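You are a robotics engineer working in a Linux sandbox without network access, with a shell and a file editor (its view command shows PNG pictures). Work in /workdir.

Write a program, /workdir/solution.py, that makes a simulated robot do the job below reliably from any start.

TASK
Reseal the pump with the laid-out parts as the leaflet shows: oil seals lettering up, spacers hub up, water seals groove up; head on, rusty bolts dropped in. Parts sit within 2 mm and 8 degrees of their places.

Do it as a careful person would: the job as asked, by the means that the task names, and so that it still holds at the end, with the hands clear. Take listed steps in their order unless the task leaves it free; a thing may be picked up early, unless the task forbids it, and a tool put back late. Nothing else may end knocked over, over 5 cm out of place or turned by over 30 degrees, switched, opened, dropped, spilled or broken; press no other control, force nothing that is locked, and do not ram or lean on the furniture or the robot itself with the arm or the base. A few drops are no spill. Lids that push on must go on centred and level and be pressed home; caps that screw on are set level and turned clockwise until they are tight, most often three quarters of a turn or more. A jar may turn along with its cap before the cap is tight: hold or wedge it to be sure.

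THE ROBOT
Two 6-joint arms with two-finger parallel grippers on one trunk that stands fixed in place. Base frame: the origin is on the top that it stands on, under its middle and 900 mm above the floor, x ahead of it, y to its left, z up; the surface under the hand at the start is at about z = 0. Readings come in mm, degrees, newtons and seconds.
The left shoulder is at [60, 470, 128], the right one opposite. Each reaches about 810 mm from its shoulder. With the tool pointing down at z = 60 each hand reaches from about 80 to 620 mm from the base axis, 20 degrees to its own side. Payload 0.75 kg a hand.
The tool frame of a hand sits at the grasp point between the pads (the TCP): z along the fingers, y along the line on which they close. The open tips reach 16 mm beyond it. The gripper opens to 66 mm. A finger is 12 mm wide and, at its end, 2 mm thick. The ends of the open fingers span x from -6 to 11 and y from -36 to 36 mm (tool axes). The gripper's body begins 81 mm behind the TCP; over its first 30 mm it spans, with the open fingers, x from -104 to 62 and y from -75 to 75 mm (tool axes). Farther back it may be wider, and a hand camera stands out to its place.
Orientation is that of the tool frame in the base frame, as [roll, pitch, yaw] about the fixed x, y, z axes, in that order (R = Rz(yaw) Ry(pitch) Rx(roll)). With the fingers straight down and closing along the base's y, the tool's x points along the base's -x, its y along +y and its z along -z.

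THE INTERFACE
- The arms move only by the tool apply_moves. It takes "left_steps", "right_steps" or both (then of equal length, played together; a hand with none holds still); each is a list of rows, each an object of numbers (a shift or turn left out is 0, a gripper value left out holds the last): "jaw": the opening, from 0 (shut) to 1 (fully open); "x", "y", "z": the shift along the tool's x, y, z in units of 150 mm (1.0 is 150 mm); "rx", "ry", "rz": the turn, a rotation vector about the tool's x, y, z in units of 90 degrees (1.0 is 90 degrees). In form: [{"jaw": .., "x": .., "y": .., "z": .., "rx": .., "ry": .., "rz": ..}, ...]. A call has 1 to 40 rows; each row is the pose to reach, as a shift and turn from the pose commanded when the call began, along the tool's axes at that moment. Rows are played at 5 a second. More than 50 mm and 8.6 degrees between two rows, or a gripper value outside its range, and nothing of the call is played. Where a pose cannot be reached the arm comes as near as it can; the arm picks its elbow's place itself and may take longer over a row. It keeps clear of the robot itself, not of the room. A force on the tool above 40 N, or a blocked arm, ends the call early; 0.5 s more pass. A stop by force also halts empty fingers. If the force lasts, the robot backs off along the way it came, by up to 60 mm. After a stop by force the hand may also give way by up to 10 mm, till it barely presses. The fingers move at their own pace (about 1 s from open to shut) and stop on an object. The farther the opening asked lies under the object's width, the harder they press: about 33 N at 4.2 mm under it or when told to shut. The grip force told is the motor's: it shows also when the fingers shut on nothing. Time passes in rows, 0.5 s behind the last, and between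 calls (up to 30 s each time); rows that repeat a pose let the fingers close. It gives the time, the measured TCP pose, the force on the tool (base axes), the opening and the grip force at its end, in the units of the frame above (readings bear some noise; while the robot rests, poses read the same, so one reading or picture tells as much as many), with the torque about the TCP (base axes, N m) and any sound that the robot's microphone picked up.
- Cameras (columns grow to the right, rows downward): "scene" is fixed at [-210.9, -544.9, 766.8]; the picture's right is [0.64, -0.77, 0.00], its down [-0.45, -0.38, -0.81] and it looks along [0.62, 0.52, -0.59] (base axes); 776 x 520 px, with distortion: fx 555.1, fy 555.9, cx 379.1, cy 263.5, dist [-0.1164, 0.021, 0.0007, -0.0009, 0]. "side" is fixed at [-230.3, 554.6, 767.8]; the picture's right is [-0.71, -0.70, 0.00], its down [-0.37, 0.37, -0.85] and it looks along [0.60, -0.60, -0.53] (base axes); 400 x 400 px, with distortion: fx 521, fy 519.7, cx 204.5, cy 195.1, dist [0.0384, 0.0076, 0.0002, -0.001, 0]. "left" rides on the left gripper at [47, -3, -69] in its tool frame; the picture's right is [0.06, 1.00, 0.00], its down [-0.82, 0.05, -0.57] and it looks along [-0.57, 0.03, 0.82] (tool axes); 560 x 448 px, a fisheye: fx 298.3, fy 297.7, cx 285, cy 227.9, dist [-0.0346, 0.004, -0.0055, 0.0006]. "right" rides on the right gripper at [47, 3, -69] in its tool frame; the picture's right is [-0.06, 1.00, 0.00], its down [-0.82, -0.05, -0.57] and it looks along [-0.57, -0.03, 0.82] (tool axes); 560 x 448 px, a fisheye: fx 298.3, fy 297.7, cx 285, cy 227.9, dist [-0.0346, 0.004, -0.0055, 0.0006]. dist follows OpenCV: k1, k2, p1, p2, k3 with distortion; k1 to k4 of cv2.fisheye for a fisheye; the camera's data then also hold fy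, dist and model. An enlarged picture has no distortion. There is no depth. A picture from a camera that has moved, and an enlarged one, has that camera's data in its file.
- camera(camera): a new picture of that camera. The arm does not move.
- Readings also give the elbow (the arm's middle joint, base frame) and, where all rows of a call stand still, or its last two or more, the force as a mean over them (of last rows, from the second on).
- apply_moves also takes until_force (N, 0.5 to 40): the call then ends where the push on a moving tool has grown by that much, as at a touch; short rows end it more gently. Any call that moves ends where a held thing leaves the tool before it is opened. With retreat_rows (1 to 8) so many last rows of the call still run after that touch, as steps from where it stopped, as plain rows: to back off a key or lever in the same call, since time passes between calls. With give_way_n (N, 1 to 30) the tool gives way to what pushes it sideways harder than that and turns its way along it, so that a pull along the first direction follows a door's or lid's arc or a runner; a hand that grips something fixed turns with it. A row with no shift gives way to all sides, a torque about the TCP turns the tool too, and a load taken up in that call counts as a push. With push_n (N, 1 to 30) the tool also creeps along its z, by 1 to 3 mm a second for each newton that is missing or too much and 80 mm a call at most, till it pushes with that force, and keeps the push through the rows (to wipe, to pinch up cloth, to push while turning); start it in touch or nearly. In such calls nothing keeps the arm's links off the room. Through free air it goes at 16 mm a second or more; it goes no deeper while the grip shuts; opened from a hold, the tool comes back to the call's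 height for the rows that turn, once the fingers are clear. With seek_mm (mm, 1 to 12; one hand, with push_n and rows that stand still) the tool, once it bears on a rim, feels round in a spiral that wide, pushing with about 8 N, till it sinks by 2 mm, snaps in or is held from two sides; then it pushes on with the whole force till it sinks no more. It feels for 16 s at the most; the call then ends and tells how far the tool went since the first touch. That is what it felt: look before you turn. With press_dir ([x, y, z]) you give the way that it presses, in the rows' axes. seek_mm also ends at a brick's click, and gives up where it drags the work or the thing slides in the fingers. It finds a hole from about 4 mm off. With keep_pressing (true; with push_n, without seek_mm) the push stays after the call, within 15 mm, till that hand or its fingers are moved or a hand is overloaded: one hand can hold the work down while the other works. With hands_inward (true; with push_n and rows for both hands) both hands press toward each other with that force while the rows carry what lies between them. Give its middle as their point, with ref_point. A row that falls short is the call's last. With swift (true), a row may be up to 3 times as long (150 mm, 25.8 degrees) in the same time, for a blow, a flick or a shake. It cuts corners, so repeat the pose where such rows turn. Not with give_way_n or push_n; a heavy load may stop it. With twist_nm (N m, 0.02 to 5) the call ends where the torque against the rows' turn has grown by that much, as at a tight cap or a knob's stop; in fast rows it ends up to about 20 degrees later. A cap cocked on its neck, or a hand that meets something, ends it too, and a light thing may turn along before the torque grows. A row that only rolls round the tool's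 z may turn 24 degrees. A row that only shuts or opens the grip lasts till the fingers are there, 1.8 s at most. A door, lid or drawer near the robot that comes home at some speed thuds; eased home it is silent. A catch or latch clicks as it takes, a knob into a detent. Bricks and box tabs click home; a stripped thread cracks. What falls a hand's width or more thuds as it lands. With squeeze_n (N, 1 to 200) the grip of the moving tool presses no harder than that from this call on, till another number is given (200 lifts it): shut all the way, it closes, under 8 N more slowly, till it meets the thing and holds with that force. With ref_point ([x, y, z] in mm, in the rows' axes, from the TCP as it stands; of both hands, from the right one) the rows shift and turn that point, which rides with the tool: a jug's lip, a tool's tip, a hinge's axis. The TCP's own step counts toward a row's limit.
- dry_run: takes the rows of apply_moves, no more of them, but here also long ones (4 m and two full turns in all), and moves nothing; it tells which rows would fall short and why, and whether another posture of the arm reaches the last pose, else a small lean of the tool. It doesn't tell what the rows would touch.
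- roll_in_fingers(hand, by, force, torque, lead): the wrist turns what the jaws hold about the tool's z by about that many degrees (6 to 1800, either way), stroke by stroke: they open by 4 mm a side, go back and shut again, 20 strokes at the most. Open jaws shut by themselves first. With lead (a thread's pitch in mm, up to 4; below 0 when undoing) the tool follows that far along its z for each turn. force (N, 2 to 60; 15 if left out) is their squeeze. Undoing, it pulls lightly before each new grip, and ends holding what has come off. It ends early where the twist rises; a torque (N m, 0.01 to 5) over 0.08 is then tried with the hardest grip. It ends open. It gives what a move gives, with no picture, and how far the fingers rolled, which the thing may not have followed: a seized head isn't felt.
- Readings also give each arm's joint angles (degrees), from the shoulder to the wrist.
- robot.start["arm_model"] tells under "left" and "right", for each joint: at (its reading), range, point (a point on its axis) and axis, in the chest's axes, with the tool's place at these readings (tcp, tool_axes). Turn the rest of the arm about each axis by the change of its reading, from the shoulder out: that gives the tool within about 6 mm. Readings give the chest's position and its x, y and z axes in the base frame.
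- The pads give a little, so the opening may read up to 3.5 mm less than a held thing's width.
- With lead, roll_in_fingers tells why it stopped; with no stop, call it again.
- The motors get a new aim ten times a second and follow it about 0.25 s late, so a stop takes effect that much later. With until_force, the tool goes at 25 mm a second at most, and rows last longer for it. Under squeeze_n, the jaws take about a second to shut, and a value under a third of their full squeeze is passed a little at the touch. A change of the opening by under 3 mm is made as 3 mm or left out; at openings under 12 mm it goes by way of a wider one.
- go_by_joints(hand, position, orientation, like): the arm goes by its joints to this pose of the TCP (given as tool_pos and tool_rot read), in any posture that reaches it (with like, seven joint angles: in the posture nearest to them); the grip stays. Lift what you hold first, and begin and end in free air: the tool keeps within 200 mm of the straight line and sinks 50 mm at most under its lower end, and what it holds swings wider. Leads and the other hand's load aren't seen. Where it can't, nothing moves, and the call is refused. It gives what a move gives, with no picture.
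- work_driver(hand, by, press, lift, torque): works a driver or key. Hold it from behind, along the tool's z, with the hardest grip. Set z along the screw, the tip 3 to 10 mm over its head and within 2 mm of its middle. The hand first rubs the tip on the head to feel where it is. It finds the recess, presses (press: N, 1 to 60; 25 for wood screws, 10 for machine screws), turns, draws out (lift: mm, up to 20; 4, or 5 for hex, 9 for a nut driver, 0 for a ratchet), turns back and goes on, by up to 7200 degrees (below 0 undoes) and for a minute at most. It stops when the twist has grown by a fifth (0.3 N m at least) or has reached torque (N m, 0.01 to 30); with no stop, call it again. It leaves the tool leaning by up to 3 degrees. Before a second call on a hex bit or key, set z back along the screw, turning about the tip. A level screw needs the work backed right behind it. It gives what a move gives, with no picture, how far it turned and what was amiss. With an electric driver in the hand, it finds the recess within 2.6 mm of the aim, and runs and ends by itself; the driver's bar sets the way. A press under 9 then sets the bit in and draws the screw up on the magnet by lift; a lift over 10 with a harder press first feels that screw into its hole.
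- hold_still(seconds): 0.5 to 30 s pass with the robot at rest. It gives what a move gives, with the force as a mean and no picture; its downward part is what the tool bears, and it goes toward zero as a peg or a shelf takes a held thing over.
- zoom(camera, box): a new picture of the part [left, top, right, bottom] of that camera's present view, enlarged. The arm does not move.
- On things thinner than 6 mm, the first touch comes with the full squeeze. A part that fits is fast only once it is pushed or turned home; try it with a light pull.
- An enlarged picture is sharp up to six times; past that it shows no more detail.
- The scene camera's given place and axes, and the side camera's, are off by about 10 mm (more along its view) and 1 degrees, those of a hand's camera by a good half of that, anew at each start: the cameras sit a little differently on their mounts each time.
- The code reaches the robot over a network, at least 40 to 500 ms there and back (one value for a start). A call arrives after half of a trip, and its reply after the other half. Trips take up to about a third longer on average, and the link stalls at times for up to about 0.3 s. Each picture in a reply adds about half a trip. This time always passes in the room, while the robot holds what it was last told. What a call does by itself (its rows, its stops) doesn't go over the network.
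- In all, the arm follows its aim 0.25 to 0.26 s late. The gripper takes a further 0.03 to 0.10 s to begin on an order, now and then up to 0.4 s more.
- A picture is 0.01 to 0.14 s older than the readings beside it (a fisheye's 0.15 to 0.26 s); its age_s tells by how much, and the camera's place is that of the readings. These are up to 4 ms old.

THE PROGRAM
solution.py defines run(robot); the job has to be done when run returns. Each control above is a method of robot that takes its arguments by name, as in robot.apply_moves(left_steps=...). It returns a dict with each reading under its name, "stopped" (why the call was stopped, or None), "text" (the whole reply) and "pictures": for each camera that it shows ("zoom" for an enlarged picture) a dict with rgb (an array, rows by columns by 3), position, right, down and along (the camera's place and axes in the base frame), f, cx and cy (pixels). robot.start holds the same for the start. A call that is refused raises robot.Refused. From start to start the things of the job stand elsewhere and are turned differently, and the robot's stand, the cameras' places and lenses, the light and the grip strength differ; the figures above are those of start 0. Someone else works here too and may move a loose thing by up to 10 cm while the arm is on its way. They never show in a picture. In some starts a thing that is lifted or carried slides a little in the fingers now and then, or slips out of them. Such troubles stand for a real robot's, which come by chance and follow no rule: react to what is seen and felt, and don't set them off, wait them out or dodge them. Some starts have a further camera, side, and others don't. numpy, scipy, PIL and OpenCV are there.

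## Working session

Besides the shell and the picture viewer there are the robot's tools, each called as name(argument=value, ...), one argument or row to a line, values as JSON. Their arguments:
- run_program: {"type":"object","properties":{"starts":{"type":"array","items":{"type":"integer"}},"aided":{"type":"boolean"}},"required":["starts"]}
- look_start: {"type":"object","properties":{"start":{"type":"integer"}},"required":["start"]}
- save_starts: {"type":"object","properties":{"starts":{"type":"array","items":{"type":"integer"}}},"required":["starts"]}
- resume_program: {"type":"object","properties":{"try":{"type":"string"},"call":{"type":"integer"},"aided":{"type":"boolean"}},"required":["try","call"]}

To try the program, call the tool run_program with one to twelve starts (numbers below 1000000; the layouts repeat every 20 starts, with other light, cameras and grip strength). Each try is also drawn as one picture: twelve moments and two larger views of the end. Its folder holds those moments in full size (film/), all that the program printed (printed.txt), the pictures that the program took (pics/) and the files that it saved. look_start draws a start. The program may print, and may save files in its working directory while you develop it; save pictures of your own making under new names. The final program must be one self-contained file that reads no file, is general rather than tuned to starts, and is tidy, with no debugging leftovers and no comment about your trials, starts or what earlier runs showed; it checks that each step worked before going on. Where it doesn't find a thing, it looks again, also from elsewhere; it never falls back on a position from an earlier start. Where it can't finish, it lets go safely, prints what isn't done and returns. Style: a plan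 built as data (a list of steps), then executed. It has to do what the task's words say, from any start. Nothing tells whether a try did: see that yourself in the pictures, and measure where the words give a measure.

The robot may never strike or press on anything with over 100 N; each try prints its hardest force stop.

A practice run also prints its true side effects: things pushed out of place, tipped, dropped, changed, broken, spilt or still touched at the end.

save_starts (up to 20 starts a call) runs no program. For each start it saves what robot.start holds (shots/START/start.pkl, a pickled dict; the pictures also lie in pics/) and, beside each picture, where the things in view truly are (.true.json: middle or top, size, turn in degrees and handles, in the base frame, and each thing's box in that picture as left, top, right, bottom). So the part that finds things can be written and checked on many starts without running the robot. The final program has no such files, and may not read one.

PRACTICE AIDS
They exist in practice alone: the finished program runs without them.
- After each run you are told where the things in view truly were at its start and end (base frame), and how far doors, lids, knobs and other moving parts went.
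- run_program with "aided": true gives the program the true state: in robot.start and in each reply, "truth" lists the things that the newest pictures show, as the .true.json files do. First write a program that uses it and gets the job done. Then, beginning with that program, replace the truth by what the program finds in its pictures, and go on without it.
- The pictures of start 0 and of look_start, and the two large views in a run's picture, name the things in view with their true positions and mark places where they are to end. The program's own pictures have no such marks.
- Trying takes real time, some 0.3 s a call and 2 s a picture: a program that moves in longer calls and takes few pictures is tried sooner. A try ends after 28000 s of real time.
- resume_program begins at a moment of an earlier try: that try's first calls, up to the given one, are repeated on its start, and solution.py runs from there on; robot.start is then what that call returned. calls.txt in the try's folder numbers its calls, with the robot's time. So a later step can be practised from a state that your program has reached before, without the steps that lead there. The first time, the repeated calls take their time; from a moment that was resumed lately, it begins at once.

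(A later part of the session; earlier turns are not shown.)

run_program(
  starts=[20,33,36,21,22,23,24,25,26,27],
)

```text
start 20: the program ran to its end; ended at 817 s after 440 calls; force stops 2, the hardest at 40 N; side effects: none; picture: runs/027_start20/film.png
truly, at the start (base frame, mm): oil seal middle [211.0, -197.0, 2.0], turned 63.0 degrees; oil seal middle [441.0, 84.0, 2.0], turned 178.0 degrees; oil seal middle [355.0, 98.0, 2.0], turned 126.0 degrees; clean brass spacer middle [289.0, 27.0, 4.0], turned -12.0 degrees; clean brass spacer middle [439.0, 29.0, 4.0], turned 81.0 degrees; scuffed brass spacer middle [371.0, -260.0, 4.0], turned -100.0 degrees; water seal middle [343.0, -88.0, 4.0], turned -48.0 degrees; water seal middle [491.0, 51.0, 3.0], turned 167.0 degrees; water seal middle [265.0, -181.0, 3.0], turned -9.0 degrees; brass pump head middle [550.0, -29.0, 24.0], turned -9.0 degrees; rusty bolt middle [423.0, -32.0, 4.0], turned -19.0 degrees; rusty bolt middle [350.0, 10.0, 4.0], turned 0.0 degrees; rusty bolt middle [278.0, -18.0, 4.0], turned -179.0 degrees; rusty bolt middle [223.0, 19.0, 4.0], turned -124.0 degrees; rusty bolt middle [215.0, -69.0, 4.0], turned -72.0 degrees; right pump plunger middle [390.0, 180.0, 84.0], slid to -3.5 (shut -4.0, open 4.0)
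truly, at the end (base frame, mm): oil seal middle [211.0, -197.0, 2.0], turned 63.0 degrees; oil seal middle [441.0, 84.0, 2.0], turned 178.0 degrees; oil seal middle [355.0, 98.0, 2.0], turned 126.0 degrees; clean brass spacer middle [289.0, 27.0, 4.0], turned -12.0 degrees; clean brass spacer middle [439.0, 29.0, 4.0], turned 81.0 degrees; scuffed brass spacer middle [371.0, -260.0, 4.0], turned -100.0 degrees; water seal middle [343.0, -88.0, 4.0], turned -48.0 degrees; water seal middle [491.0, 51.0, 3.0], turned 167.0 degrees; water seal middle [265.0, -181.0, 3.0], turned -9.0 degrees; brass pump head middle [391.0, 210.0, 106.0], turned -90.0 degrees; rusty bolt middle [423.0, -32.0, 4.0], turned -19.0 degrees; rusty bolt middle [368.0, 264.0, 92.0], turned 34.0 degrees; rusty bolt middle [369.0, 156.0, 102.0], turned 16.0 degrees; rusty bolt middle [413.0, 264.0, 102.0], turned -166.0 degrees; rusty bolt middle [283.0, 150.0, 4.0], turned 114.0 degrees; valve plug middle [391.0, 240.0, 133.0], turned -90.0 degrees
truly, parts that move: right pump plunger slides from -4 (shut) to 4 (open) mm: -3.5 at the start, -3.5 to -3.5 on the way, -3.5 at the end; torn carton flap turns from 0 (shut) to 120 (open) degrees: -0 at the start, -0 to -0 on the way, -0 at the end; middle pump plunger slides from -4 (shut) to 4 (open) mm: 3.5 at the start, 3.5 to 3.5 on the way, 3.5 at the end
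.X.... calls 440 real 1520 cpu 38 rss 346

start 33: the program ran to its end; ended at 899 s after 491 calls; force stops 1, the hardest at 40 N; side effects: none; picture: runs/027_start33/film.png
truly, at the start (base frame, mm): oil seal middle [567.0, -71.0, 2.0], turned -6.0 degrees; oil seal middle [394.0, 20.0, 2.0], turned -160.0 degrees; oil seal middle [339.0, -121.0, 2.0], turned -172.0 degrees; clean brass spacer middle [270.0, 4.0, 6.0], turned -46.0 degrees; clean brass spacer middle [293.0, -144.0, 4.0], turned 55.0 degrees; scuffed brass spacer middle [441.0, 106.0, 4.0], turned -130.0 degrees; water seal middle [378.0, -243.0, 3.0], turned -102.0 degrees; water seal middle [229.0, -156.0, 3.0], turned 122.0 degrees; water seal middle [379.0, 123.0, 3.0], turned 109.0 degrees; brass pump head middle [554.0, 87.0, 24.0], turned 64.0 degrees; rusty bolt middle [458.0, 34.0, 4.0], turned -26.0 degrees; rusty bolt middle [361.0, 59.0, 4.0], turned -1.0 degrees; rusty bolt middle [302.0, 54.0, 4.0], turned 175.0 degrees; rusty bolt middle [231.0, 69.0, 4.0], turned -98.0 degrees; rusty bolt middle [218.0, 8.0, 4.0], turned -104.0 degrees; right pump plunger middle [390.0, 230.0, 84.0], slid to -3.5 (shut -4.0, open 4.0)
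truly, at the end (base frame, mm): oil seal middle [567.0, -71.0, 2.0], turned -6.0 degrees; oil seal middle [394.0, 20.0, 2.0], turned -160.0 degrees; oil seal middle [339.0, -121.0, 2.0], turned -172.0 degrees; clean brass spacer middle [270.0, 4.0, 6.0], turned -46.0 degrees; clean brass spacer middle [293.0, -144.0, 4.0], turned 55.0 degrees; scuffed brass spacer middle [441.0, 106.0, 4.0], turned -130.0 degrees; water seal middle [378.0, -243.0, 3.0], turned -102.0 degrees; water seal middle [229.0, -156.0, 3.0], turned 122.0 degrees; water seal middle [379.0, 123.0, 3.0], turned 109.0 degrees; brass pump head middle [390.0, 260.0, 106.0], turned -90.0 degrees; rusty bolt middle [458.0, 34.0, 4.0], turned -26.0 degrees; rusty bolt middle [317.0, 247.0, 9.0], turned 87.0 degrees; rusty bolt middle [368.0, 151.0, 8.0], turned 136.0 degrees; rusty bolt middle [549.0, 265.0, 19.0], turned 172.0 degrees; rusty bolt middle [347.0, 272.0, 12.0], turned -4.0 degrees; valve plug middle [389.0, 290.0, 133.0], turned -90.0 degrees
truly, parts that move: right pump plunger slides from -4 (shut) to 4 (open) mm: -3.5 at the start, -3.5 to -3.5 on the way, -3.5 at the end; left pump plunger slides from -4 (shut) to 4 (open) mm: -0 at the start, -0 to -0 on the way, -0 at the end; torn carton flap turns from 0 (shut) to 120 (open) degrees: -0 at the start, -0 to -0 on the way, -0 at the end; middle pump plunger slides from -4 (shut) to 4 (open) mm: 3.5 at the start, 3.5 to 3.5 on the way, 3.5 at the end
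.XX... calls 491 real 1659 cpu 42 rss 346

start 36: the program ran to its end; ended at 715 s after 340 calls; force stops 3, the hardest at 40 N; side effects: none; picture: runs/027_start36/film.png
truly, at the start (base frame, mm): oil seal middle [437.0, -51.0, 2.0], turned -37.0 degrees; oil seal middle [513.0, 76.0, 2.0], turned -78.0 degrees; oil seal middle [217.0, -161.0, 2.0], turned -88.0 degrees; clean brass spacer middle [424.0, 70.0, 4.0], turned 20.0 degrees; clean brass spacer middle [342.0, -73.0, 6.0], turned 33.0 degrees; scuffed brass spacer middle [333.0, -248.0, 4.0], turned -93.0 degrees; water seal middle [474.0, 89.0, 3.0], turned -177.0 degrees; water seal middle [268.0, -159.0, 3.0], turned -65.0 degrees; water seal middle [369.0, 80.0, 3.0], turned -98.0 degrees; brass pump head middle [567.0, -40.0, 24.0], turned 170.0 degrees; rusty bolt middle [435.0, -15.0, 4.0], turned 1.0 degrees; rusty bolt middle [368.0, 11.0, 4.0], turned 4.0 degrees; rusty bolt middle [305.0, 19.0, 4.0], turned -178.0 degrees; rusty bolt middle [240.0, 20.0, 4.0], turned -75.0 degrees; rusty bolt middle [221.0, -52.0, 4.0], turned -94.0 degrees; middle pump plunger middle [390.0, 210.0, 91.0], slid to 3.5 (shut -4.0, open 4.0)
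truly, at the end (base frame, mm): oil seal middle [437.0, -51.0, 2.0], turned -37.0 degrees; oil seal middle [513.0, 76.0, 2.0], turned -78.0 degrees; oil seal middle [217.0, -161.0, 2.0], turned -88.0 degrees; clean brass spacer middle [424.0, 70.0, 4.0], turned 20.0 degrees; clean brass spacer middle [342.0, -73.0, 6.0], turned 33.0 degrees; scuffed brass spacer middle [333.0, -248.0, 4.0], turned -93.0 degrees; water seal middle [474.0, 89.0, 3.0], turned -177.0 degrees; water seal middle [268.0, -159.0, 3.0], turned -65.0 degrees; water seal middle [369.0, 80.0, 3.0], turned -98.0 degrees; brass pump head middle [391.0, 205.0, 106.0], turned -80.0 degrees; rusty bolt middle [435.0, -15.0, 4.0], turned 1.0 degrees; rusty bolt middle [368.0, 11.0, 4.0], turned 4.0 degrees; rusty bolt middle [305.0, 19.0, 4.0], turned -178.0 degrees; rusty bolt middle [240.0, 20.0, 4.0], turned -75.0 degrees; rusty bolt middle [221.0, -52.0, 4.0], turned -94.0 degrees; tiny o-ring middle [242.0, -463.0, 5.0], turned -80.0 degrees
truly, parts that move: middle pump plunger slides from -4 (shut) to 4 (open) mm: 3.5 at the start, 3.5 to 3.5 on the way, 3.5 at the end; pump hand wheel turns from 0 (shut) to 360 (open) degrees: 0 at the start, 0 to 0 on the way, 0 at the end; torn carton flap turns from 0 (shut) to 120 (open) degrees: -0 at the start, -0 to -0 on the way, -0 at the end; left pump plunger slides from -4 (shut) to 4 (open) mm: -0 at the start, -0 to -0 on the way, -0 at the end; right pump plunger slides from -4 (shut) to 4 (open) mm: -3.5 at the start, -3.5 to -3.5 on the way, -3.5 at the end
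X calls 340 real 1651 cpu 35 rss 350

start 21: the program ran to its end; ended at 1650 s after 876 calls; force stops 0; side effects: none; picture: runs/027_start21/film.png
truly, at the start (base frame, mm): oil seal middle [324.0, -214.0, 2.0], turned -2.0 degrees; oil seal middle [276.0, -209.0, 2.0], turned 106.0 degrees; oil seal middle [318.0, -80.0, 4.0], turned 34.0 degrees; clean brass spacer middle [543.0, -61.0, 4.0], turned -45.0 degrees; clean brass spacer middle [452.0, 40.0, 4.0], turned 134.0 degrees; scuffed brass spacer middle [463.0, -279.0, 4.0], turned 82.0 degrees; water seal middle [217.0, 67.0, 3.0], turned -147.0 degrees; water seal middle [390.0, -218.0, 3.0], turned 125.0 degrees; water seal middle [365.0, 61.0, 3.0], turned -22.0 degrees; brass pump head middle [561.0, 75.0, 24.0], turned 42.0 degrees; rusty bolt middle [475.0, -30.0, 4.0], turned 13.0 degrees; rusty bolt middle [322.0, 21.0, 4.0], turned -4.0 degrees; rusty bolt middle [285.0, -20.0, 4.0], turned -172.0 degrees; rusty bolt middle [227.0, 15.0, 4.0], turned -86.0 degrees; rusty bolt middle [319.0, -133.0, 4.0], turned -80.0 degrees; middle pump plunger middle [390.0, 210.0, 91.0], slid to 3.5 (shut -4.0, open 4.0)
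truly, at the end (base frame, mm): oil seal middle [390.0, 240.0, 84.0], turned 103.0 degrees; oil seal middle [390.0, 210.0, 84.0], turned -155.0 degrees; oil seal middle [390.0, 180.0, 84.0], turned 107.0 degrees; clean brass spacer middle [543.0, -61.0, 4.0], turned -45.0 degrees; clean brass spacer middle [390.0, 210.0, 91.0], turned 96.0 degrees; scuffed brass spacer middle [390.0, 180.0, 91.0], turned -144.0 degrees; water seal middle [390.0, 180.0, 97.0], turned -85.0 degrees; water seal middle [390.0, 240.0, 89.0], turned -138.0 degrees; water seal middle [390.0, 210.0, 97.0], turned 29.0 degrees; brass pump head middle [561.0, 75.0, 24.0], turned 42.0 degrees; rusty bolt middle [475.0, -30.0, 4.0], turned 13.0 degrees; rusty bolt middle [322.0, 21.0, 4.0], turned -4.0 degrees; rusty bolt middle [285.0, -20.0, 4.0], turned -172.0 degrees; rusty bolt middle [227.0, 15.0, 4.0], turned -86.0 degrees; rusty bolt middle [319.0, -133.0, 4.0], turned -80.0 degrees; tiny o-ring middle [216.0, -423.0, 5.0], turned -78.0 degrees
truly, parts that move: middle pump plunger slides from -4 (shut) to 4 (open) mm: 3.5 at the start, -4.2 to 3.5 on the way, -4.2 at the end; torn carton flap turns from 0 (shut) to 120 (open) degrees: -0 at the start, -0 to -0 on the way, -0 at the end; right pump plunger slides from -4 (shut) to 4 (open) mm: -3.5 at the start, -4.2 to 4.2 on the way, -3.8 at the end; left pump plunger slides from -4 (shut) to 4 (open) mm: -0 at the start, -4.2 to 4.2 on the way, -4.2 at the end; pump hand wheel turns from 0 (shut) to 360 (open) degrees: 0 at the start, 0 to 0 on the way, 0 at the end
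....XX..X calls 876 real 2708 cpu 106 rss 347

start 22: the program ran to its end; ended at 1602 s after 833 calls; force stops 0; side effects: none; picture: runs/027_start22/film.png
truly, at the start (base frame, mm): oil seal middle [329.0, -233.0, 2.0], turned -99.0 degrees; oil seal middle [224.0, -145.0, 2.0], turned 34.0 degrees; oil seal middle [358.0, -76.0, 4.0], turned 111.0 degrees; clean brass spacer middle [393.0, -234.0, 4.0], turned -95.0 degrees; clean brass spacer middle [407.0, 60.0, 4.0], turned 178.0 degrees; scuffed brass spacer middle [296.0, -141.0, 4.0], turned 29.0 degrees; water seal middle [226.0, -193.0, 3.0], turned 178.0 degrees; water seal middle [457.0, 82.0, 3.0], turned -98.0 degrees; water seal middle [363.0, 59.0, 3.0], turned -125.0 degrees; brass pump head middle [544.0, -20.0, 24.0], turned -31.0 degrees; rusty bolt middle [405.0, -74.0, 4.0], turned 22.0 degrees; rusty bolt middle [426.0, -1.0, 4.0], turned -31.0 degrees; rusty bolt middle [286.0, 24.0, 4.0], turned 158.0 degrees; rusty bolt middle [230.0, 16.0, 4.0], turned -96.0 degrees; rusty bolt middle [221.0, -60.0, 4.0], turned -89.0 degrees; press ram middle [550.0, -510.0, 208.0], slid to -0.0 (shut 0.0, open 50.0)
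truly, at the end (base frame, mm): oil seal middle [390.0, 240.0, 84.0], turned 0.0 degrees; oil seal middle [390.0, 210.0, 84.0], turned 51.0 degrees; oil seal middle [390.0, 180.0, 84.0], turned 137.0 degrees; clean brass spacer middle [390.0, 210.0, 91.0], turned -143.0 degrees; scuffed brass spacer middle [390.0, 180.0, 91.0], turned 119.0 degrees; water seal middle [390.0, 240.0, 97.0], turned -90.0 degrees; water seal middle [390.0, 210.0, 97.0], turned -172.0 degrees; water seal middle [390.0, 180.0, 97.0], turned -85.0 degrees; brass pump head middle [391.0, 209.0, 106.0], turned -90.0 degrees; rusty bolt middle [405.0, -74.0, 4.0], turned 22.0 degrees; rusty bolt middle [426.0, -1.0, 4.0], turned -31.0 degrees; rusty bolt middle [375.0, 161.0, 121.0], turned 27.0 degrees; rusty bolt middle [445.0, 332.0, 4.0], turned -4.0 degrees; rusty bolt middle [221.0, -60.0, 4.0], turned -89.0 degrees; tiny o-ring middle [228.0, -412.0, 5.0], turned -82.0 degrees; white sorting tray middle [228.0, -412.0, 9.0], turned -82.0 degrees
truly, parts that move: press ram slides from 0 (shut) to 50 (open) mm: -0 at the start, -0 to -0 on the way, -0 at the end; torn carton flap turns from 0 (shut) to 120 (open) degrees: -0 at the start, -0 to -0 on the way, -0 at the end; left pump plunger slides from -4 (shut) to 4 (open) mm: -0 at the start, -4.2 to -0 on the way, -4.2 at the end; right pump plunger slides from -4 (shut) to 4 (open) mm: -3.5 at the start, -4.2 to 4.2 on the way, -4.2 at the end; middle pump plunger slides from -4 (shut) to 4 (open) mm: 3.5 at the start, -4.2 to 3.5 on the way, -4.2 at the end; pump hand wheel turns from 0 (shut) to 360 (open) degrees: 0 at the start, 0 to 0 on the way, 0 at the end
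..........XX. calls 833 real 2785 cpu 75 rss 346

start 23: the program ran to its end; ended at 1482 s after 810 calls; force stops 0; side effects: none; picture: runs/027_start23/film.png
truly, at the start (base frame, mm): oil seal middle [325.0, -45.0, 3.0], turned 65.0 degrees; oil seal middle [214.0, 89.0, 2.0], turned -62.0 degrees; oil seal middle [220.0, -160.0, 2.0], turned 7.0 degrees; clean brass spacer middle [456.0, -284.0, 4.0], turned -76.0 degrees; clean brass spacer middle [538.0, -102.0, 4.0], turned 89.0 degrees; scuffed brass spacer middle [292.0, -221.0, 4.0], turned -155.0 degrees; water seal middle [464.0, -224.0, 3.0], turned 48.0 degrees; water seal middle [287.0, -157.0, 3.0], turned -109.0 degrees; water seal middle [377.0, 61.0, 3.0], turned 144.0 degrees; brass pump head middle [482.0, 50.0, 24.0], turned 30.0 degrees; rusty bolt middle [410.0, -44.0, 4.0], turned 8.0 degrees; rusty bolt middle [374.0, 16.0, 4.0], turned -17.0 degrees; rusty bolt middle [281.0, -3.0, 4.0], turned 165.0 degrees; rusty bolt middle [219.0, 20.0, 4.0], turned -90.0 degrees; rusty bolt middle [211.0, -37.0, 4.0], turned -93.0 degrees; right pump plunger middle [390.0, 180.0, 84.0], slid to -3.5 (shut -4.0, open 4.0)
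truly, at the end (base frame, mm): oil seal middle [390.0, 210.0, 84.0], turned 82.0 degrees; oil seal middle [390.0, 180.0, 84.0], turned -86.0 degrees; oil seal middle [390.0, 240.0, 84.0], turned 114.0 degrees; clean brass spacer middle [390.0, 240.0, 91.0], turned 68.0 degrees; clean brass spacer middle [390.0, 210.0, 91.0], turned -158.0 degrees; scuffed brass spacer middle [390.0, 180.0, 91.0], turned -52.0 degrees; water seal middle [390.0, 240.0, 97.0], turned -171.0 degrees; water seal middle [390.0, 210.0, 97.0], turned -111.0 degrees; water seal middle [390.0, 180.0, 97.0], turned -172.0 degrees; brass pump head middle [391.0, 209.0, 106.0], turned -90.0 degrees; rusty bolt middle [410.0, -44.0, 4.0], turned 8.0 degrees; rusty bolt middle [374.0, 16.0, 4.0], turned -17.0 degrees; rusty bolt middle [417.0, 263.0, 121.0], turned -156.0 degrees; rusty bolt middle [413.0, 155.0, 102.0], turned -145.0 degrees; rusty bolt middle [369.0, 155.0, 102.0], turned 31.0 degrees; tiny o-ring middle [247.0, -429.0, 5.0], turned -74.0 degrees
truly, parts that move: right pump plunger slides from -4 (shut) to 4 (open) mm: -3.5 at the start, -4.2 to -3.5 on the way, -4.2 at the end; torn carton flap turns from 0 (shut) to 120 (open) degrees: -0 at the start, -0 to -0 on the way, -0 at the end; pump hand wheel turns from 0 (shut) to 360 (open) degrees: 0 at the start, 0 to 0 on the way, 0 at the end; left pump plunger slides from -4 (shut) to 4 (open) mm: -0 at the start, -4.2 to -0 on the way, -4.2 at the end; middle pump plunger slides from -4 (shut) to 4 (open) mm: 3.5 at the start, -4.2 to 3.5 on the way, -4.2 at the end
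............. calls 810 real 2772 cpu 59 rss 347

start 24: the program ran to its end; ended at 1355 s after 677 calls; force stops 0; side effects: none; picture: runs/027_start24/film.png
truly, at the start (base frame, mm): oil seal middle [503.0, 139.0, 2.0], turned -124.0 degrees; oil seal middle [526.0, -23.0, 2.0], turned -17.0 degrees; oil seal middle [306.0, -132.0, 2.0], turned 90.0 degrees; clean brass spacer middle [410.0, -167.0, 4.0], turned 95.0 degrees; clean brass spacer middle [458.0, 103.0, 4.0], turned 89.0 degrees; scuffed brass spacer middle [300.0, 70.0, 4.0], turned -90.0 degrees; water seal middle [235.0, -158.0, 3.0], turned -61.0 degrees; water seal middle [344.0, 131.0, 3.0], turned -89.0 degrees; water seal middle [267.0, -81.0, 4.0], turned -110.0 degrees; brass pump head middle [490.0, 40.0, 24.0], turned 0.0 degrees; rusty bolt middle [443.0, -18.0, 4.0], turned -9.0 degrees; rusty bolt middle [385.0, 88.0, 4.0], turned 13.0 degrees; rusty bolt middle [275.0, 31.0, 4.0], turned -175.0 degrees; rusty bolt middle [219.0, 59.0, 4.0], turned -100.0 degrees; rusty bolt middle [227.0, -28.0, 4.0], turned -90.0 degrees; right pump plunger middle [390.0, 230.0, 84.0], slid to -3.5 (shut -4.0, open 4.0)
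truly, at the end (base frame, mm): oil seal middle [390.0, 230.0, 84.0], turned 146.0 degrees; oil seal middle [390.0, 260.0, 84.0], turned -168.0 degrees; clean brass spacer middle [390.0, 289.0, 91.0], turned -138.0 degrees; scuffed brass spacer middle [390.0, 229.0, 91.0], turned -31.0 degrees; water seal middle [390.0, 290.0, 97.0], turned 34.0 degrees; water seal middle [390.0, 230.0, 97.0], turned 179.0 degrees; water seal middle [390.0, 260.0, 97.0], turned -42.0 degrees; brass pump head middle [391.0, 259.0, 106.0], turned -90.0 degrees; rusty bolt middle [443.0, -18.0, 4.0], turned -9.0 degrees; rusty bolt middle [368.0, 313.0, 102.0], turned 37.0 degrees; rusty bolt middle [472.0, 269.0, 4.0], turned 25.0 degrees; rusty bolt middle [298.0, 198.0, 4.0], turned 94.0 degrees; rusty bolt middle [167.0, 230.0, 4.0], turned -40.0 degrees; valve plug middle [391.0, 289.0, 133.0], turned -90.0 degrees; valve plug middle [391.0, 259.0, 133.0], turned -90.0 degrees; left pump plunger middle [390.0, 290.0, 83.0], slid to -4.2 (shut -4.0, open 4.0)
truly, parts that move: right pump plunger slides from -4 (shut) to 4 (open) mm: -3.5 at the start, -4.2 to -3.5 on the way, -4.2 at the end; left pump plunger slides from -4 (shut) to 4 (open) mm: -0 at the start, -4.2 to -0 on the way, -4.2 at the end; torn carton flap turns from 0 (shut) to 120 (open) degrees: -0 at the start, -0 to -0 on the way, -0 at the end; middle pump plunger slides from -4 (shut) to 4 (open) mm: 3.5 at the start, -4.2 to 3.5 on the way, -4.2 at the end
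...........X... calls 677 real 2370 cpu 63 rss 346

start 25: the program ran to its end; ended at 1378 s after 702 calls; force stops 0; side effects: none; picture: runs/027_start25/film.png
truly, at the start (base frame, mm): oil seal middle [266.0, 28.0, 2.0], turned 95.0 degrees; oil seal middle [223.0, -130.0, 2.0], turned -174.0 degrees; oil seal middle [263.0, -54.0, 4.0], turned -7.0 degrees; clean brass spacer middle [422.0, 19.0, 4.0], turned -173.0 degrees; clean brass spacer middle [373.0, 57.0, 4.0], turned -162.0 degrees; scuffed brass spacer middle [480.0, -241.0, 4.0], turned -98.0 degrees; water seal middle [312.0, -159.0, 3.0], turned 11.0 degrees; water seal middle [524.0, 95.0, 3.0], turned -38.0 degrees; water seal middle [412.0, -232.0, 3.0], turned 58.0 degrees; brass pump head middle [541.0, -42.0, 24.0], turned 173.0 degrees; rusty bolt middle [428.0, -68.0, 4.0], turned 16.0 degrees; rusty bolt middle [338.0, 18.0, 4.0], turned 4.0 degrees; rusty bolt middle [271.0, -9.0, 4.0], turned -176.0 degrees; rusty bolt middle [221.0, 10.0, 4.0], turned -88.0 degrees; rusty bolt middle [230.0, -50.0, 4.0], turned -90.0 degrees; right pump plunger middle [390.0, 180.0, 84.0], slid to -3.5 (shut -4.0, open 4.0)
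truly, at the end (base frame, mm): oil seal middle [390.0, 180.0, 84.0], turned 159.0 degrees; oil seal middle [390.0, 210.0, 84.0], turned -64.0 degrees; clean brass spacer middle [391.0, 240.0, 91.0], turned 143.0 degrees; clean brass spacer middle [391.0, 210.0, 91.0], turned -112.0 degrees; scuffed brass spacer middle [391.0, 180.0, 91.0], turned 36.0 degrees; water seal middle [390.0, 210.0, 97.0], turned 82.0 degrees; water seal middle [390.0, 180.0, 97.0], turned -113.0 degrees; water seal middle [390.0, 240.0, 97.0], turned -168.0 degrees; brass pump head middle [391.0, 210.0, 106.0], turned -90.0 degrees; rusty bolt middle [269.0, 204.0, 4.0], turned -82.0 degrees; rusty bolt middle [369.0, 156.0, 102.0], turned 34.0 degrees; rusty bolt middle [413.0, 264.0, 102.0], turned 173.0 degrees; rusty bolt middle [413.0, 156.0, 102.0], turned -144.0 degrees; rusty bolt middle [318.0, 258.0, 9.0], turned 139.0 degrees; tiny o-ring middle [249.0, -452.0, 5.0], turned -75.0 degrees; white sorting tray middle [249.0, -452.0, 9.0], turned -75.0 degrees
truly, parts that move: right pump plunger slides from -4 (shut) to 4 (open) mm: -3.5 at the start, -4.2 to 4.2 on the way, -4.2 at the end; torn carton flap turns from 0 (shut) to 120 (open) degrees: -0 at the start, -0 to -0 on the way, -0 at the end; pump hand wheel turns from 0 (shut) to 360 (open) degrees: 0 at the start, 0 to 0 on the way, 0 at the end; left pump plunger slides from -4 (shut) to 4 (open) mm: -0 at the start, -4.2 to -0 on the way, -4.2 at the end; middle pump plunger slides from -4 (shut) to 4 (open) mm: 3.5 at the start, -4.2 to 3.5 on the way, -4.2 at the end
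..............X calls 702 real 2314 cpu 66 rss 347

start 26: the program ran to its end; ended at 1303 s after 655 calls; force stops 0; side effects: rusty bolt is still touched; picture: runs/027_start26/film.png
truly, at the start (base frame, mm): oil seal middle [379.0, 84.0, 2.0], turned 142.0 degrees; oil seal middle [223.0, 1.0, 4.0], turned -49.0 degrees; oil seal middle [298.0, -168.0, 2.0], turned 160.0 degrees; clean brass spacer middle [267.0, 96.0, 4.0], turned 45.0 degrees; clean brass spacer middle [223.0, -142.0, 4.0], turned 71.0 degrees; scuffed brass spacer middle [413.0, 28.0, 4.0], turned -52.0 degrees; water seal middle [226.0, -46.0, 3.0], turned 171.0 degrees; water seal middle [461.0, 64.0, 3.0], turned 39.0 degrees; water seal middle [239.0, -292.0, 3.0], turned 13.0 degrees; brass pump head middle [548.0, 14.0, 24.0], turned -80.0 degrees; rusty bolt middle [452.0, -62.0, 4.0], turned 20.0 degrees; rusty bolt middle [434.0, -11.0, 4.0], turned -2.0 degrees; rusty bolt middle [386.0, -72.0, 4.0], turned 168.0 degrees; rusty bolt middle [300.0, 7.0, 4.0], turned -90.0 degrees; rusty bolt middle [340.0, -141.0, 4.0], turned -86.0 degrees; middle pump plunger middle [390.0, 210.0, 91.0], slid to 3.5 (shut -4.0, open 4.0)
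truly, at the end (base frame, mm): oil seal middle [390.0, 210.0, 84.0], turned 71.0 degrees; oil seal middle [390.0, 180.0, 84.0], turned -52.0 degrees; oil seal middle [390.0, 240.0, 84.0], turned -100.0 degrees; clean brass spacer middle [390.0, 210.0, 91.0], turned 85.0 degrees; clean brass spacer middle [390.0, 239.0, 91.0], turned 170.0 degrees; water seal middle [390.0, 180.0, 97.0], turned -140.0 degrees; water seal middle [390.0, 240.0, 97.0], turned 112.0 degrees; brass pump head middle [390.0, 210.0, 106.0], turned -90.0 degrees; rusty bolt middle [452.0, -62.0, 4.0], turned 20.0 degrees; rusty bolt middle [472.0, 339.0, 4.0], turned 151.0 degrees; rusty bolt middle [385.0, -76.0, 22.0], turned -128.0 degrees; rusty bolt middle [412.0, 156.0, 102.0], turned -161.0 degrees; rusty bolt middle [340.0, -141.0, 4.0], turned -86.0 degrees; back-up washer middle [335.0, -82.0, 2.0], turned -56.0 degrees; back-up washer middle [329.0, -84.0, 2.0], turned -73.0 degrees; back-up washer middle [321.0, -83.0, 1.0], turned -90.0 degrees
truly, parts that move: middle pump plunger slides from -4 (shut) to 4 (open) mm: 3.5 at the start, -4.2 to 3.5 on the way, -4.2 at the end; pump hand wheel turns from 0 (shut) to 360 (open) degrees: 0 at the start, 0 to 0 on the way, 0 at the end; torn carton flap turns from 0 (shut) to 120 (open) degrees: -0 at the start, -0 to -0 on the way, -0 at the end; right pump plunger slides from -4 (shut) to 4 (open) mm: -3.5 at the start, -4.2 to 4.2 on the way, -4.2 at the end; left pump plunger slides from -4 (shut) to 4 (open) mm: -0 at the start, -4.2 to -0 on the way, -4.2 at the end
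............XXX calls 655 real 2201 cpu 63 rss 346

start 27: the program ran to its end; ended at 2086 s after 986 calls; force stops 0; side effects: none; picture: runs/027_start27/film.png
truly, at the start (base frame, mm): oil seal middle [427.0, -263.0, 2.0], turned -118.0 degrees; oil seal middle [306.0, -250.0, 2.0], turned -25.0 degrees; oil seal middle [455.0, 58.0, 2.0], turned -33.0 degrees; clean brass spacer middle [403.0, -4.0, 4.0], turned -16.0 degrees; clean brass spacer middle [247.0, -211.0, 4.0], turned -30.0 degrees; scuffed brass spacer middle [367.0, 62.0, 4.0], turned -169.0 degrees; water seal middle [302.0, -72.0, 4.0], turned 129.0 degrees; water seal middle [471.0, 7.0, 3.0], turned -169.0 degrees; water seal middle [538.0, -92.0, 3.0], turned 92.0 degrees; brass pump head middle [543.0, 47.0, 24.0], turned 80.0 degrees; rusty bolt middle [476.0, -52.0, 4.0], turned 22.0 degrees; rusty bolt middle [307.0, 35.0, 4.0], turned -10.0 degrees; rusty bolt middle [293.0, -22.0, 4.0], turned -166.0 degrees; rusty bolt middle [242.0, 10.0, 4.0], turned -94.0 degrees; rusty bolt middle [228.0, -53.0, 4.0], turned -85.0 degrees; right pump plunger middle [390.0, 180.0, 84.0], slid to -3.5 (shut -4.0, open 4.0)
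truly, at the end (base frame, mm): oil seal middle [390.0, 240.0, 84.0], turned 10.0 degrees; oil seal middle [390.0, 210.0, 84.0], turned 84.0 degrees; oil seal middle [390.0, 180.0, 84.0], turned -127.0 degrees; clean brass spacer middle [390.0, 210.0, 91.0], turned -54.0 degrees; clean brass spacer middle [391.0, 240.0, 91.0], turned 70.0 degrees; scuffed brass spacer middle [390.0, 180.0, 91.0], turned -126.0 degrees; water seal middle [241.0, 162.0, 3.0], turned -37.0 degrees; water seal middle [390.0, 210.0, 97.0], turned -35.0 degrees; water seal middle [409.0, 252.0, 89.0], turned -175.0 degrees; brass pump head middle [202.0, 211.0, 25.0], turned -105.0 degrees; rusty bolt middle [476.0, -52.0, 4.0], turned 22.0 degrees; rusty bolt middle [307.0, 35.0, 4.0], turned -10.0 degrees; rusty bolt middle [293.0, -22.0, 4.0], turned -166.0 degrees; rusty bolt middle [242.0, 10.0, 4.0], turned -94.0 degrees; rusty bolt middle [228.0, -53.0, 4.0], turned -85.0 degrees; tiny o-ring middle [244.0, -459.0, 5.0], turned -98.0 degrees
truly, parts that move: right pump plunger slides from -4 (shut) to 4 (open) mm: -3.5 at the start, -4.2 to -3.5 on the way, -4.2 at the end; torn carton flap turns from 0 (shut) to 120 (open) degrees: -0 at the start, -0 to -0 on the way, -0 at the end; left pump plunger slides from -4 (shut) to 4 (open) mm: -0 at the start, -4.2 to -0 on the way, -4.2 at the end; middle pump plunger slides from -4 (shut) to 4 (open) mm: 3.5 at the start, -4.2 to 3.5 on the way, -4.1 at the end; pump hand wheel turns from 0 (shut) to 360 (open) degrees: 0 at the start, 0 to 0 on the way, 0 at the end; press ram slides from 0 (shut) to 50 (open) mm: -0 at the start, -0 to -0 on the way, -0 at the end
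...X....XX calls 986 real 3419 cpu 125 rss 347
```

```bash
cd /workdir/runs; for s in 20 25; do echo "#### $s"; sed -n '/STEP bolt 0/,$p' 027_start$s/out.txt | cut -c1-150; done
```

```text
#### 20
[110] === STEP bolt 0 t 241 real 492 cpu 28
[112] relocate bolt [214.07   1.34   5.82] [ 0.05 -0.93  0.83] 87.10 0.82
[115] down [ 1.16 -2.88 -0.28] left 236.35 0 0
[118] hold bolt [4.64 0.3  9.87] [-0.26 -0.2  -0.32] 9.71 0.89 jaw 8.90
[121] put down [227.32  10.18   3.48] [ 1.41 -1.75 -3.45]
[126] relocate bolt [225.06   8.63   4.21] [-2.26 -1.55  0.73] 87.82 0.61
[132] down [0.22 0.18 1.3 ] left -148.89 -35 0
[135] hold bolt [ 4.8   0.45 13.72] [-0.12 -0.05  0.11] 0.75 0.51 jaw 8.90
[138] hold bolt [ 4.85  0.3  13.61] [ 0.04 -0.15 -0.11] 0.10 0.63 jaw 8.90
[138] boss [0.32 0.78 0.02] 0.68 aside 31.08 [ 27.22  42.08  48.89  43.48 115.85  66.1 ]
[146] tip [0. 0. 0.] [ 1.07 -0.88 -1.44]
[151] tip [0. 0. 0.] [ 0.83 -0.62 -1.37]
[154] tip [0.9 0.  0. ] [ 0.51 -0.86 -1.41]
[163] tip [0.28 0.86 0.  ] [ 0.31  0.04 -1.62]
[172] tip [-0.73  0.53  0.  ] [-0.39 -0.41 -1.67]
[181] tip [-0.73 -0.53  0.  ] [ 0.04 -1.83 -1.42]
[190] tip [ 0.28 -0.86  0.  ] [ 1.88 -1.91 -1.55]
[195] hold bolt [ 5.    0.37 13.62] [0.15 0.07 0.02] 5.44 0.60 jaw 8.90
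[195] boss [0.41 0.84 0.03] 0.65 aside 31.14 [ 27.47  42.18  48.38  43.47 116.22  66.2 ]
[197] tip [0. 0. 0.] [ 0.68 -0.18 -1.69]
[206] tip [0. 0. 0.] [ 0.96  0.02 -1.57]
[209] tip [0.9 0.  0. ] [-0.18 -1.06 -1.74]
[214] tip [0.28 0.86 0.  ] [ 0.6  -0.41 -1.7 ]
[218] tip [-0.73  0.53  0.  ] [-1.26 -0.1  -1.9 ]
[227] tip [-0.73 -0.53  0.  ] [-0.49 -1.75 -1.85]
[236] tip [ 0.28 -0.86  0.  ] [ 0.58 -0.88 -1.93]
[241] hold bolt [ 5.17  0.37 13.83] [ 0.17 -0.01  0.2 ] 7.13 0.63 jaw 8.90
[243] put down [242.68 122.61   3.48] [ 2.35 -2.62  0.92]
[247] relocate bolt [240.87 122.88   4.14] [-1.81  0.27  0.66] 86.69 0.66
[251] down [-0.12 -0.55  0.55] left -1.03 -35 0
[254] hold bolt [ 4.45  0.05 12.52] [ 0.   -0.45 -0.43] 12.48 0.53 jaw 8.90
[254] FAILED Failed('the hand cannot hold a bolt over its hole')
[256] === STEP bolt 1 t 479 real 952 cpu 31
[258] relocate bolt [241.86 118.95   4.5 ] [ 0.99 -3.93  0.36] 86.41 0.68
[264] down [-0.63 -1.23 -0.14] left -1.62 -35 0
[267] hold bolt [ 4.52  0.94 12.59] [ 0.33  0.44 -0.33] 2.17 0.46 jaw 8.90
[269] put down [219.43 120.24   3.48] [ 1.6  -0.25 -1.01]
[273] relocate bolt [221.47 120.33   4.25] [2.05 0.1  0.77] 86.65 0.68
[276] down [-0.18 -2.4   0.45] left 0.54 -35 0
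[279] hold bolt [ 3.19  0.77 14.21] [-1.15  0.27  1.04] 1.86 0.55 jaw 8.90
[281] hold bolt [ 3.32  0.21 13.83] [ 0.12 -0.57 -0.37] 1.34 0.65 jaw 8.90
[281] boss [-0.21  1.12  0.03] 0.58 aside 31.48 [ 16.18  32.09  65.86  36.26 118.26  51.91]
[283] tip [0. 0. 0.] [ -0.23   0.35 -10.97]
[285] deep [  0.8   -0.22 -12.92]
[288] RESULT bolt [-0.87  0.07 12.05] 0.69
[288] === STEP bolt 2 t 529 real 1042 cpu 33
[290] relocate bolt [261.86 -20.68   5.42] [-2.16 -0.68  0.43] 86.46 0.65
[294] down [-0.64 -1.62 -0.31] left 1.95 -35 0
[297] hold bolt [ 4.11  0.36 12.33] [ 0.3  -0.14 -0.13] 0.41 0.66 jaw 8.90
[300] hold bolt [ 4.25  0.29 11.94] [ 0.13 -0.06 -0.39] 0.22 0.65 jaw 8.90
[300] boss [-0.35 -0.14  0.02] 0.53 aside -159.35 [ 67.44  12.73  95.65 -58.59  76.27 -77.09]
[308] tip [0. 0. 0.] [-1.18 -0.21 -9.98]
[310] deep [ -0.46  -0.79 -11.53]
[313] RESULT bolt [-0.86  0.12 12.19] 0.64
[313] === STEP bolt 3 t 575 real 1127 cpu 34
[316] relocate bolt [367.29   7.95   4.79] [ 1.31 -0.05 -0.2 ] 87.09 0.81
[319] down [-1.17  0.11 -0.06] left 0.15 -10 0
[322] hold bolt [ 1.97  0.29 10.22] [-0.03 -0.21 -0.65] 10.29 0.85 jaw 8.90
[324] put down [355.39  26.08   3.48] [-0.03  1.36 -1.78]
[329] relocate bolt [354.61  27.64   4.03] [-0.78  1.57  0.55] 87.27 0.63
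[333] down [-0.12 -1.68  0.09] left 31.34 -35 0
[336] hold bolt [ 2.81  0.5  13.65] [-0.98 -0.    0.54] 2.08 0.65 jaw 8.90
[339] hold bolt [ 2.97  0.38 13.34] [ 0.16 -0.12 -0.31] 1.02 0.71 jaw 8.90
[339] boss [-0.81  0.18  0.02] 0.71 aside -159.47 [ 58.75  -4.72 117.01 -60.08  66.67 -79.37]
[347] tip [0. 0. 0.] [-0.66 -0.01 -7.87]
[349] deep [ -0.02  -0.68 -10.87]
[352] RESULT bolt [-1.01  0.08  2.22] 0.73
[352] === STEP bolt 4 t 655 real 1257 cpu 35
[355] relocate bolt [221.3  -87.77   4.59] [-0.95 -0.63 -0.4 ] 85.99 0.62
[360] down [0.68 0.82 0.02] right 108.14 -5 0
[363] hold bolt [ 3.23  0.27 10.64] [-1.25 -0.23 -0.34] 0.65 0.62 jaw 8.90
[365] put down [198.69 -30.05   3.48] [ 0.63  2.65 -1.26]
[370] relocate bolt [200.11 -32.12   4.32] [ 1.42 -2.07  0.84] 87.04 0.63
[374] down [-0.26 -1.99  1.27] left -28.78 -35 0
[377] hold bolt [ 5.64  0.36 12.74] [-0.21 -0.14 -0.27] 1.77 0.53 jaw 8.90
[379] hold bolt [ 5.63  0.35 12.72] [-0.02 -0.01 -0.02] 0.79 0.66 jaw 8.90
[379] boss [-0.72 -0.04  0.03] 0.72 aside -159.26 [ 64.96   4.67 108.27 -62.59  72.43 -73.42]
[385] tip [0. 0. 0.] [ 1.15  0.11 -1.7 ]
[393] tip [0. 0. 0.] [ 2.04 -1.17 -2.  ]
[402] tip [0.9 0.  0. ] [ 2.14  0.41 -2.14]
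[409] tip [0.28 0.86 0.  ] [ 1.11 -0.32 -2.09]
[418] tip [-0.73  0.53  0.  ] [ 1.19 -0.72 -2.31]
[426] tip [-0.73 -0.53  0.  ] [ 1.12 -0.13 -2.6 ]
[433] tip [ 0.28 -0.86  0.  ] [-0.91 -1.74 -6.15]
[435] deep [ -0.1   -3.85 -11.42]
[438] RESULT bolt [-0.89  0.31 18.14] 0.19
#### 25
[458] === STEP bolt 0 t 917 real 1648 cpu 57
[460] relocate bolt [227.13  -8.26   4.63] [-1.65 -3.38 -0.36] 86.99 0.95
[463] down [ 0.08 -2.07  3.35] left 272.14 -5 0
[466] hold bolt [ 5.75  0.39 13.45] [-0.39 -0.11 -0.2 ] 8.32 0.92 jaw 9.00
[468] put down [215.    35.49   5.35] [ 1.73 -3.05  0.45]
[473] relocate bolt [213.28  34.84   6.09] [-1.71 -0.65  0.74] 87.39 0.66
[476] down [-0.06  0.11  1.28] left -148.51 -35 0
[479] hold bolt [ 4.68  0.33 13.38] [-0.45 -0.17 -0.23] 0.31 0.71 jaw 9.00
[482] hold bolt [ 4.64  0.29 13.45] [-0.04 -0.04  0.07] 0.12 0.70 jaw 9.00
[482] boss [-0.57  0.32  0.01] 0.72 aside 29.83 [ 24.38  42.11  47.68  50.28 118.21  68.48]
[489] tip [0. 0. 0.] [ 0.43  0.32 -4.44]
[491] deep [  0.49   0.81 -12.23]
[494] RESULT bolt [ 0.2   1.51 15.65] 0.79
[494] === STEP bolt 1 t 987 real 1743 cpu 59
[496] relocate bolt [260.92  -9.77   5.67] [-0.1  -0.77  0.68] 87.13 0.65
[499] down [ 0.73 -1.06  2.14] left 4.24 -35 0
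[502] hold bolt [ 6.3   0.36 14.1 ] [ 0.01 -0.14  0.25] 0.69 0.60 jaw 8.90
[504] hold bolt [ 6.28  0.59 14.18] [-0.02  0.23  0.08] 0.71 0.55 jaw 8.90
[504] boss [-0.08  1.11  0.03] 0.82 aside 40.51 [ 11.    27.76  72.48  45.93 112.48  57.68]
[508] tip [0. 0. 0.] [ 0.27  0.3  -3.11]
[512] tip [0. 0. 0.] [ 0.06  0.27 -3.1 ]
[517] tip [0.9 0.  0. ] [ 1.17 -0.16 -3.02]
[526] tip [0.28 0.86 0.  ] [ 1.27  0.66 -3.16]
[531] tip [-0.73  0.53  0.  ] [-0.05  0.56 -3.03]
[538] tip [-0.73 -0.53  0.  ] [-0.66 -0.14 -5.04]
[540] deep [-0.49 -0.67 -9.13]
[543] RESULT bolt [-0.33  0.93 13.33] 0.76
[543] === STEP bolt 2 t 1070 real 1887 cpu 60
[545] relocate bolt [361.58  21.27   3.89] [ 3.7  0.5 -1.1] 86.81 0.99
[548] down [ 0.59 -0.07  2.58] left 3.51 0 0
[551] hold bolt [ 3.4   0.26 14.08] [ 0.55 -0.24  0.72] 11.50 0.72 jaw 8.60
[554] put down [292.87   5.98   5.35] [ 2.44 -2.49 -2.65]
[559] relocate bolt [295.08   8.2    5.9 ] [2.21 2.22 0.55] 86.56 0.70
[563] down [-0.59  0.03  1.13] left 30.76 -35 0
[566] hold bolt [ 5.29  0.41 13.34] [ 0.23 -0.09 -0.35] 0.89 0.49 jaw 8.90
[568] put down [257.52   9.72   5.35] [ 1.78 -1.24 -1.26]
[572] relocate bolt [258.42   8.58   6.02] [ 0.9  -1.14  0.68] 87.23 0.65
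[577] down [ 0.92 -0.37  1.62] left -30.11 -35 0
[580] hold bolt [ 5.86  0.95 13.66] [-1.06  0.45  0.74] 1.65 0.52 jaw 9.00
[582] hold bolt [ 5.96  0.44 13.92] [ 0.1  -0.51  0.27] 0.88 0.64 jaw 9.00
[582] boss [-0.02 -0.51  0.01] 0.69 aside -159.11 [ 64.67  12.1   97.29 -52.2   77.62 -75.82]
[585] tip [0. 0. 0.] [-0.42 -0.03 -7.11]
[587] deep [ -0.29   0.06 -10.59]
[590] RESULT bolt [0.36 0.27 5.77] 0.43
[590] === STEP bolt 3 t 1158 real 2011 cpu 61
[593] relocate bolt [235.23 -65.7    4.55] [-0.77 -1.72 -0.44] 86.50 0.70
[600] down [0.08 0.54 0.03] right 90.41 0 0
[603] hold bolt [ 3.25  0.56 10.56] [0.08 0.06 0.12] 0.78 0.68 jaw 9.00
[605] put down [258.7    7.31   5.35] [0.68 1.27 1.14]
[610] relocate bolt [258.61   6.01   5.96] [-0.09 -1.3   0.62] 87.15 0.63
[613] down [ 0.76 -1.2   1.84] left -29.63 -35 0
[616] hold bolt [ 6.25  0.47 13.74] [-0.2  -0.03  0.13] 3.00 0.43 jaw 9.00
[618] put down [259.11   9.88   5.35] [ 0.19 -1.38 -0.25]
[622] relocate bolt [258.75   9.8    6.07] [-0.37 -0.08  0.73] 87.32 0.66
[626] down [ 0.03 -1.62  1.66] left -29.66 -35 0
[629] hold bolt [ 6.54  0.41 12.95] [ 0.22 -0.09 -0.29] 2.36 0.57 jaw 9.00
[631] hold bolt [ 6.53  0.18 12.83] [-0.01 -0.23 -0.12] 6.01 0.66 jaw 9.00
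[631] boss [ 0.11 -0.15  0.01] 0.75 aside -148.64 [ 57.16   0.26 113.82 -53.28  77.31 -70.92]
[638] tip [0. 0. 0.] [ 1.95 -0.59 -1.19]
[647] tip [0. 0. 0.] [ 2.16 -1.23 -1.7 ]
[656] tip [0.9 0.  0. ] [ 3.8   0.65 -2.19]
[664] tip [0.28 0.86 0.  ] [-0.88  0.25 -6.83]
[666] deep [ -0.71  -1.26 -10.46]
[669] RESULT bolt [-1.15  0.82  1.01] 0.63
[669] === STEP bolt 4 t 1299 real 2215 cpu 64
[672] relocate bolt [447.75 -63.19   4.31] [-1.4  -1.44 -0.68] 88.05 0.49
[675] down [0.57 0.5  1.77] right 15.44 -30 -6
[678] hold bolt [ 5.78  0.29 13.68] [-0.09 -0.21 -0.23] 7.10 0.75 jaw 8.80
[680] put down [417.7  -22.36   5.35] [0.28 3.34 1.02]
[685] relocate bolt [417.68 -20.12   5.87] [-0.01  2.24  0.52] 87.26 0.67
[693] down [ 0.32 -0.81  1.14] left -89.69 -40 0
[696] hold bolt [ 6.7   0.18 12.4 ] [-0.23 -0.32  0.18] 11.34 0.52 jaw 8.80
[698] hold bolt [ 6.95  0.12 12.74] [ 0.25 -0.06  0.34] 10.04 0.64 jaw 8.80
[698] FAILED Failed('there is no free spot for the bolt')
```

```bash
cd /workdir; cat dev/pics.py dev/multi.py; grep -n "zoom\|camera" runs/027_start20/calls.txt | sed -n '30,75p' | cut -c1-60 | tr '\n' ';'; python dev/multi.py 4 0.6 027_start20:118,126,135,138,147,164,173,182,254,281,284,288
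```

```text
import sys; sys.path.insert(0,'/workdir/dev')
from devlib import *
import cv2
run=sys.argv[1]; L=readlog(run); sel=sys.argv[2] if len(sys.argv)>2 else '0-9999'
cols=int(sys.argv[3]) if len(sys.argv)>3 else 5; sc=float(sys.argv[4]) if len(sys.argv)>4 else 0.6
ns=[]
for s in sel.split(','):
    a=s.split('-'); ns+=range(int(a[0]),min(int(a[-1])+1,len(L)))
ims=[]
for n in ns:
    if L[n][2].get('pictures') and n:
        im=gam(list(dec(L[n][2])['pictures'].values())[0]['rgb']).copy()
        im=cv2.copyMakeBorder(im,0,max(0,560-im.shape[0]),0,max(0,560-im.shape[1]),0)[:560,:560].copy()
        cv2.putText(im,str(n),(8,34),0,1.2,(0,80,255),3); ims.append(im)
show(ims,'/tmp/m.png',cols,sc)
import sys; sys.path.insert(0,'/workdir/dev')
from devlib import *
import cv2
cols,sc=int(sys.argv[1]),float(sys.argv[2]); ims=[]
for a in sys.argv[3:]:
    run,sel=a.split(':'); L=readlog(run); ns=[]
    for s in sel.split(','):
        b=s.split('-'); ns+=range(int(b[0]),min(int(b[-1])+1,len(L)))
    for n in ns:
        if L[n][2].get('pictures') and n:
            im=gam(list(dec(L[n][2])['pictures'].values())[0]['rgb']).copy()
            im=cv2.copyMakeBorder(im,0,max(0,560-im.shape[0]),0,max(0,560-im.shape[1]),0)[:560,:560].copy()
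            cv2.putText(im,run.split('start')[1]+':'+str(n),(8,34),0,1.2,(0,80,255),3); ims.append(im)
show(ims,'/tmp/m.png',cols,sc)
84:84 197.3 s zoom;93:93 213.9 s zoom;105:105 233.9 s camera;110:110 241.4 s zoom;112:112 244.9 s zoom;118:118 252.6 s zoom;126:126 275.2 s zoom;135:135 287.1 s zoom;138:138 297.4 s zoom;147:147 312.3 s zoom;152:152 319.6 s zoom;155:155 323.5 s zoom;164:164 337.5 s zoom;173:173 352.1 s zoom;182:182 365.8 s zoom;191:191 379.4 s zoom;195:195 384.2 s zoom;198:198 389.6 s zoom;207:207 403.3 s zoom;210:210 407.1 s zoom;215:215 414.0 s zoom;219:219 419.6 s zoom;228:228 432.6 s zoom;237:237 446.4 s zoom;241:241 451.2 s zoom;247:247 465.8 s zoom;254:254 475.6 s zoom;258:258 481.0 s zoom;267:267 493.7 s zoom;273:273 502.8 s zoom;279:279 511.2 s zoom;281:281 518.9 s zoom;284:284 524.5 s zoom;288:288 528.7 s zoom;290:290 537.1 s zoom;297:297 546.8 s zoom;300:300 556.9 s zoom;309:309 570.8 s zoom;313:313 575.2 s zoom;316:316 585.6 s zoom;322:322 594.0 s zoom;329:329 616.0 s zoom;336:336 625.9 s zoom;339:339 637.0 s zoom;348:348 651.0 s zoom;352:352 655.4 s zoom;
```

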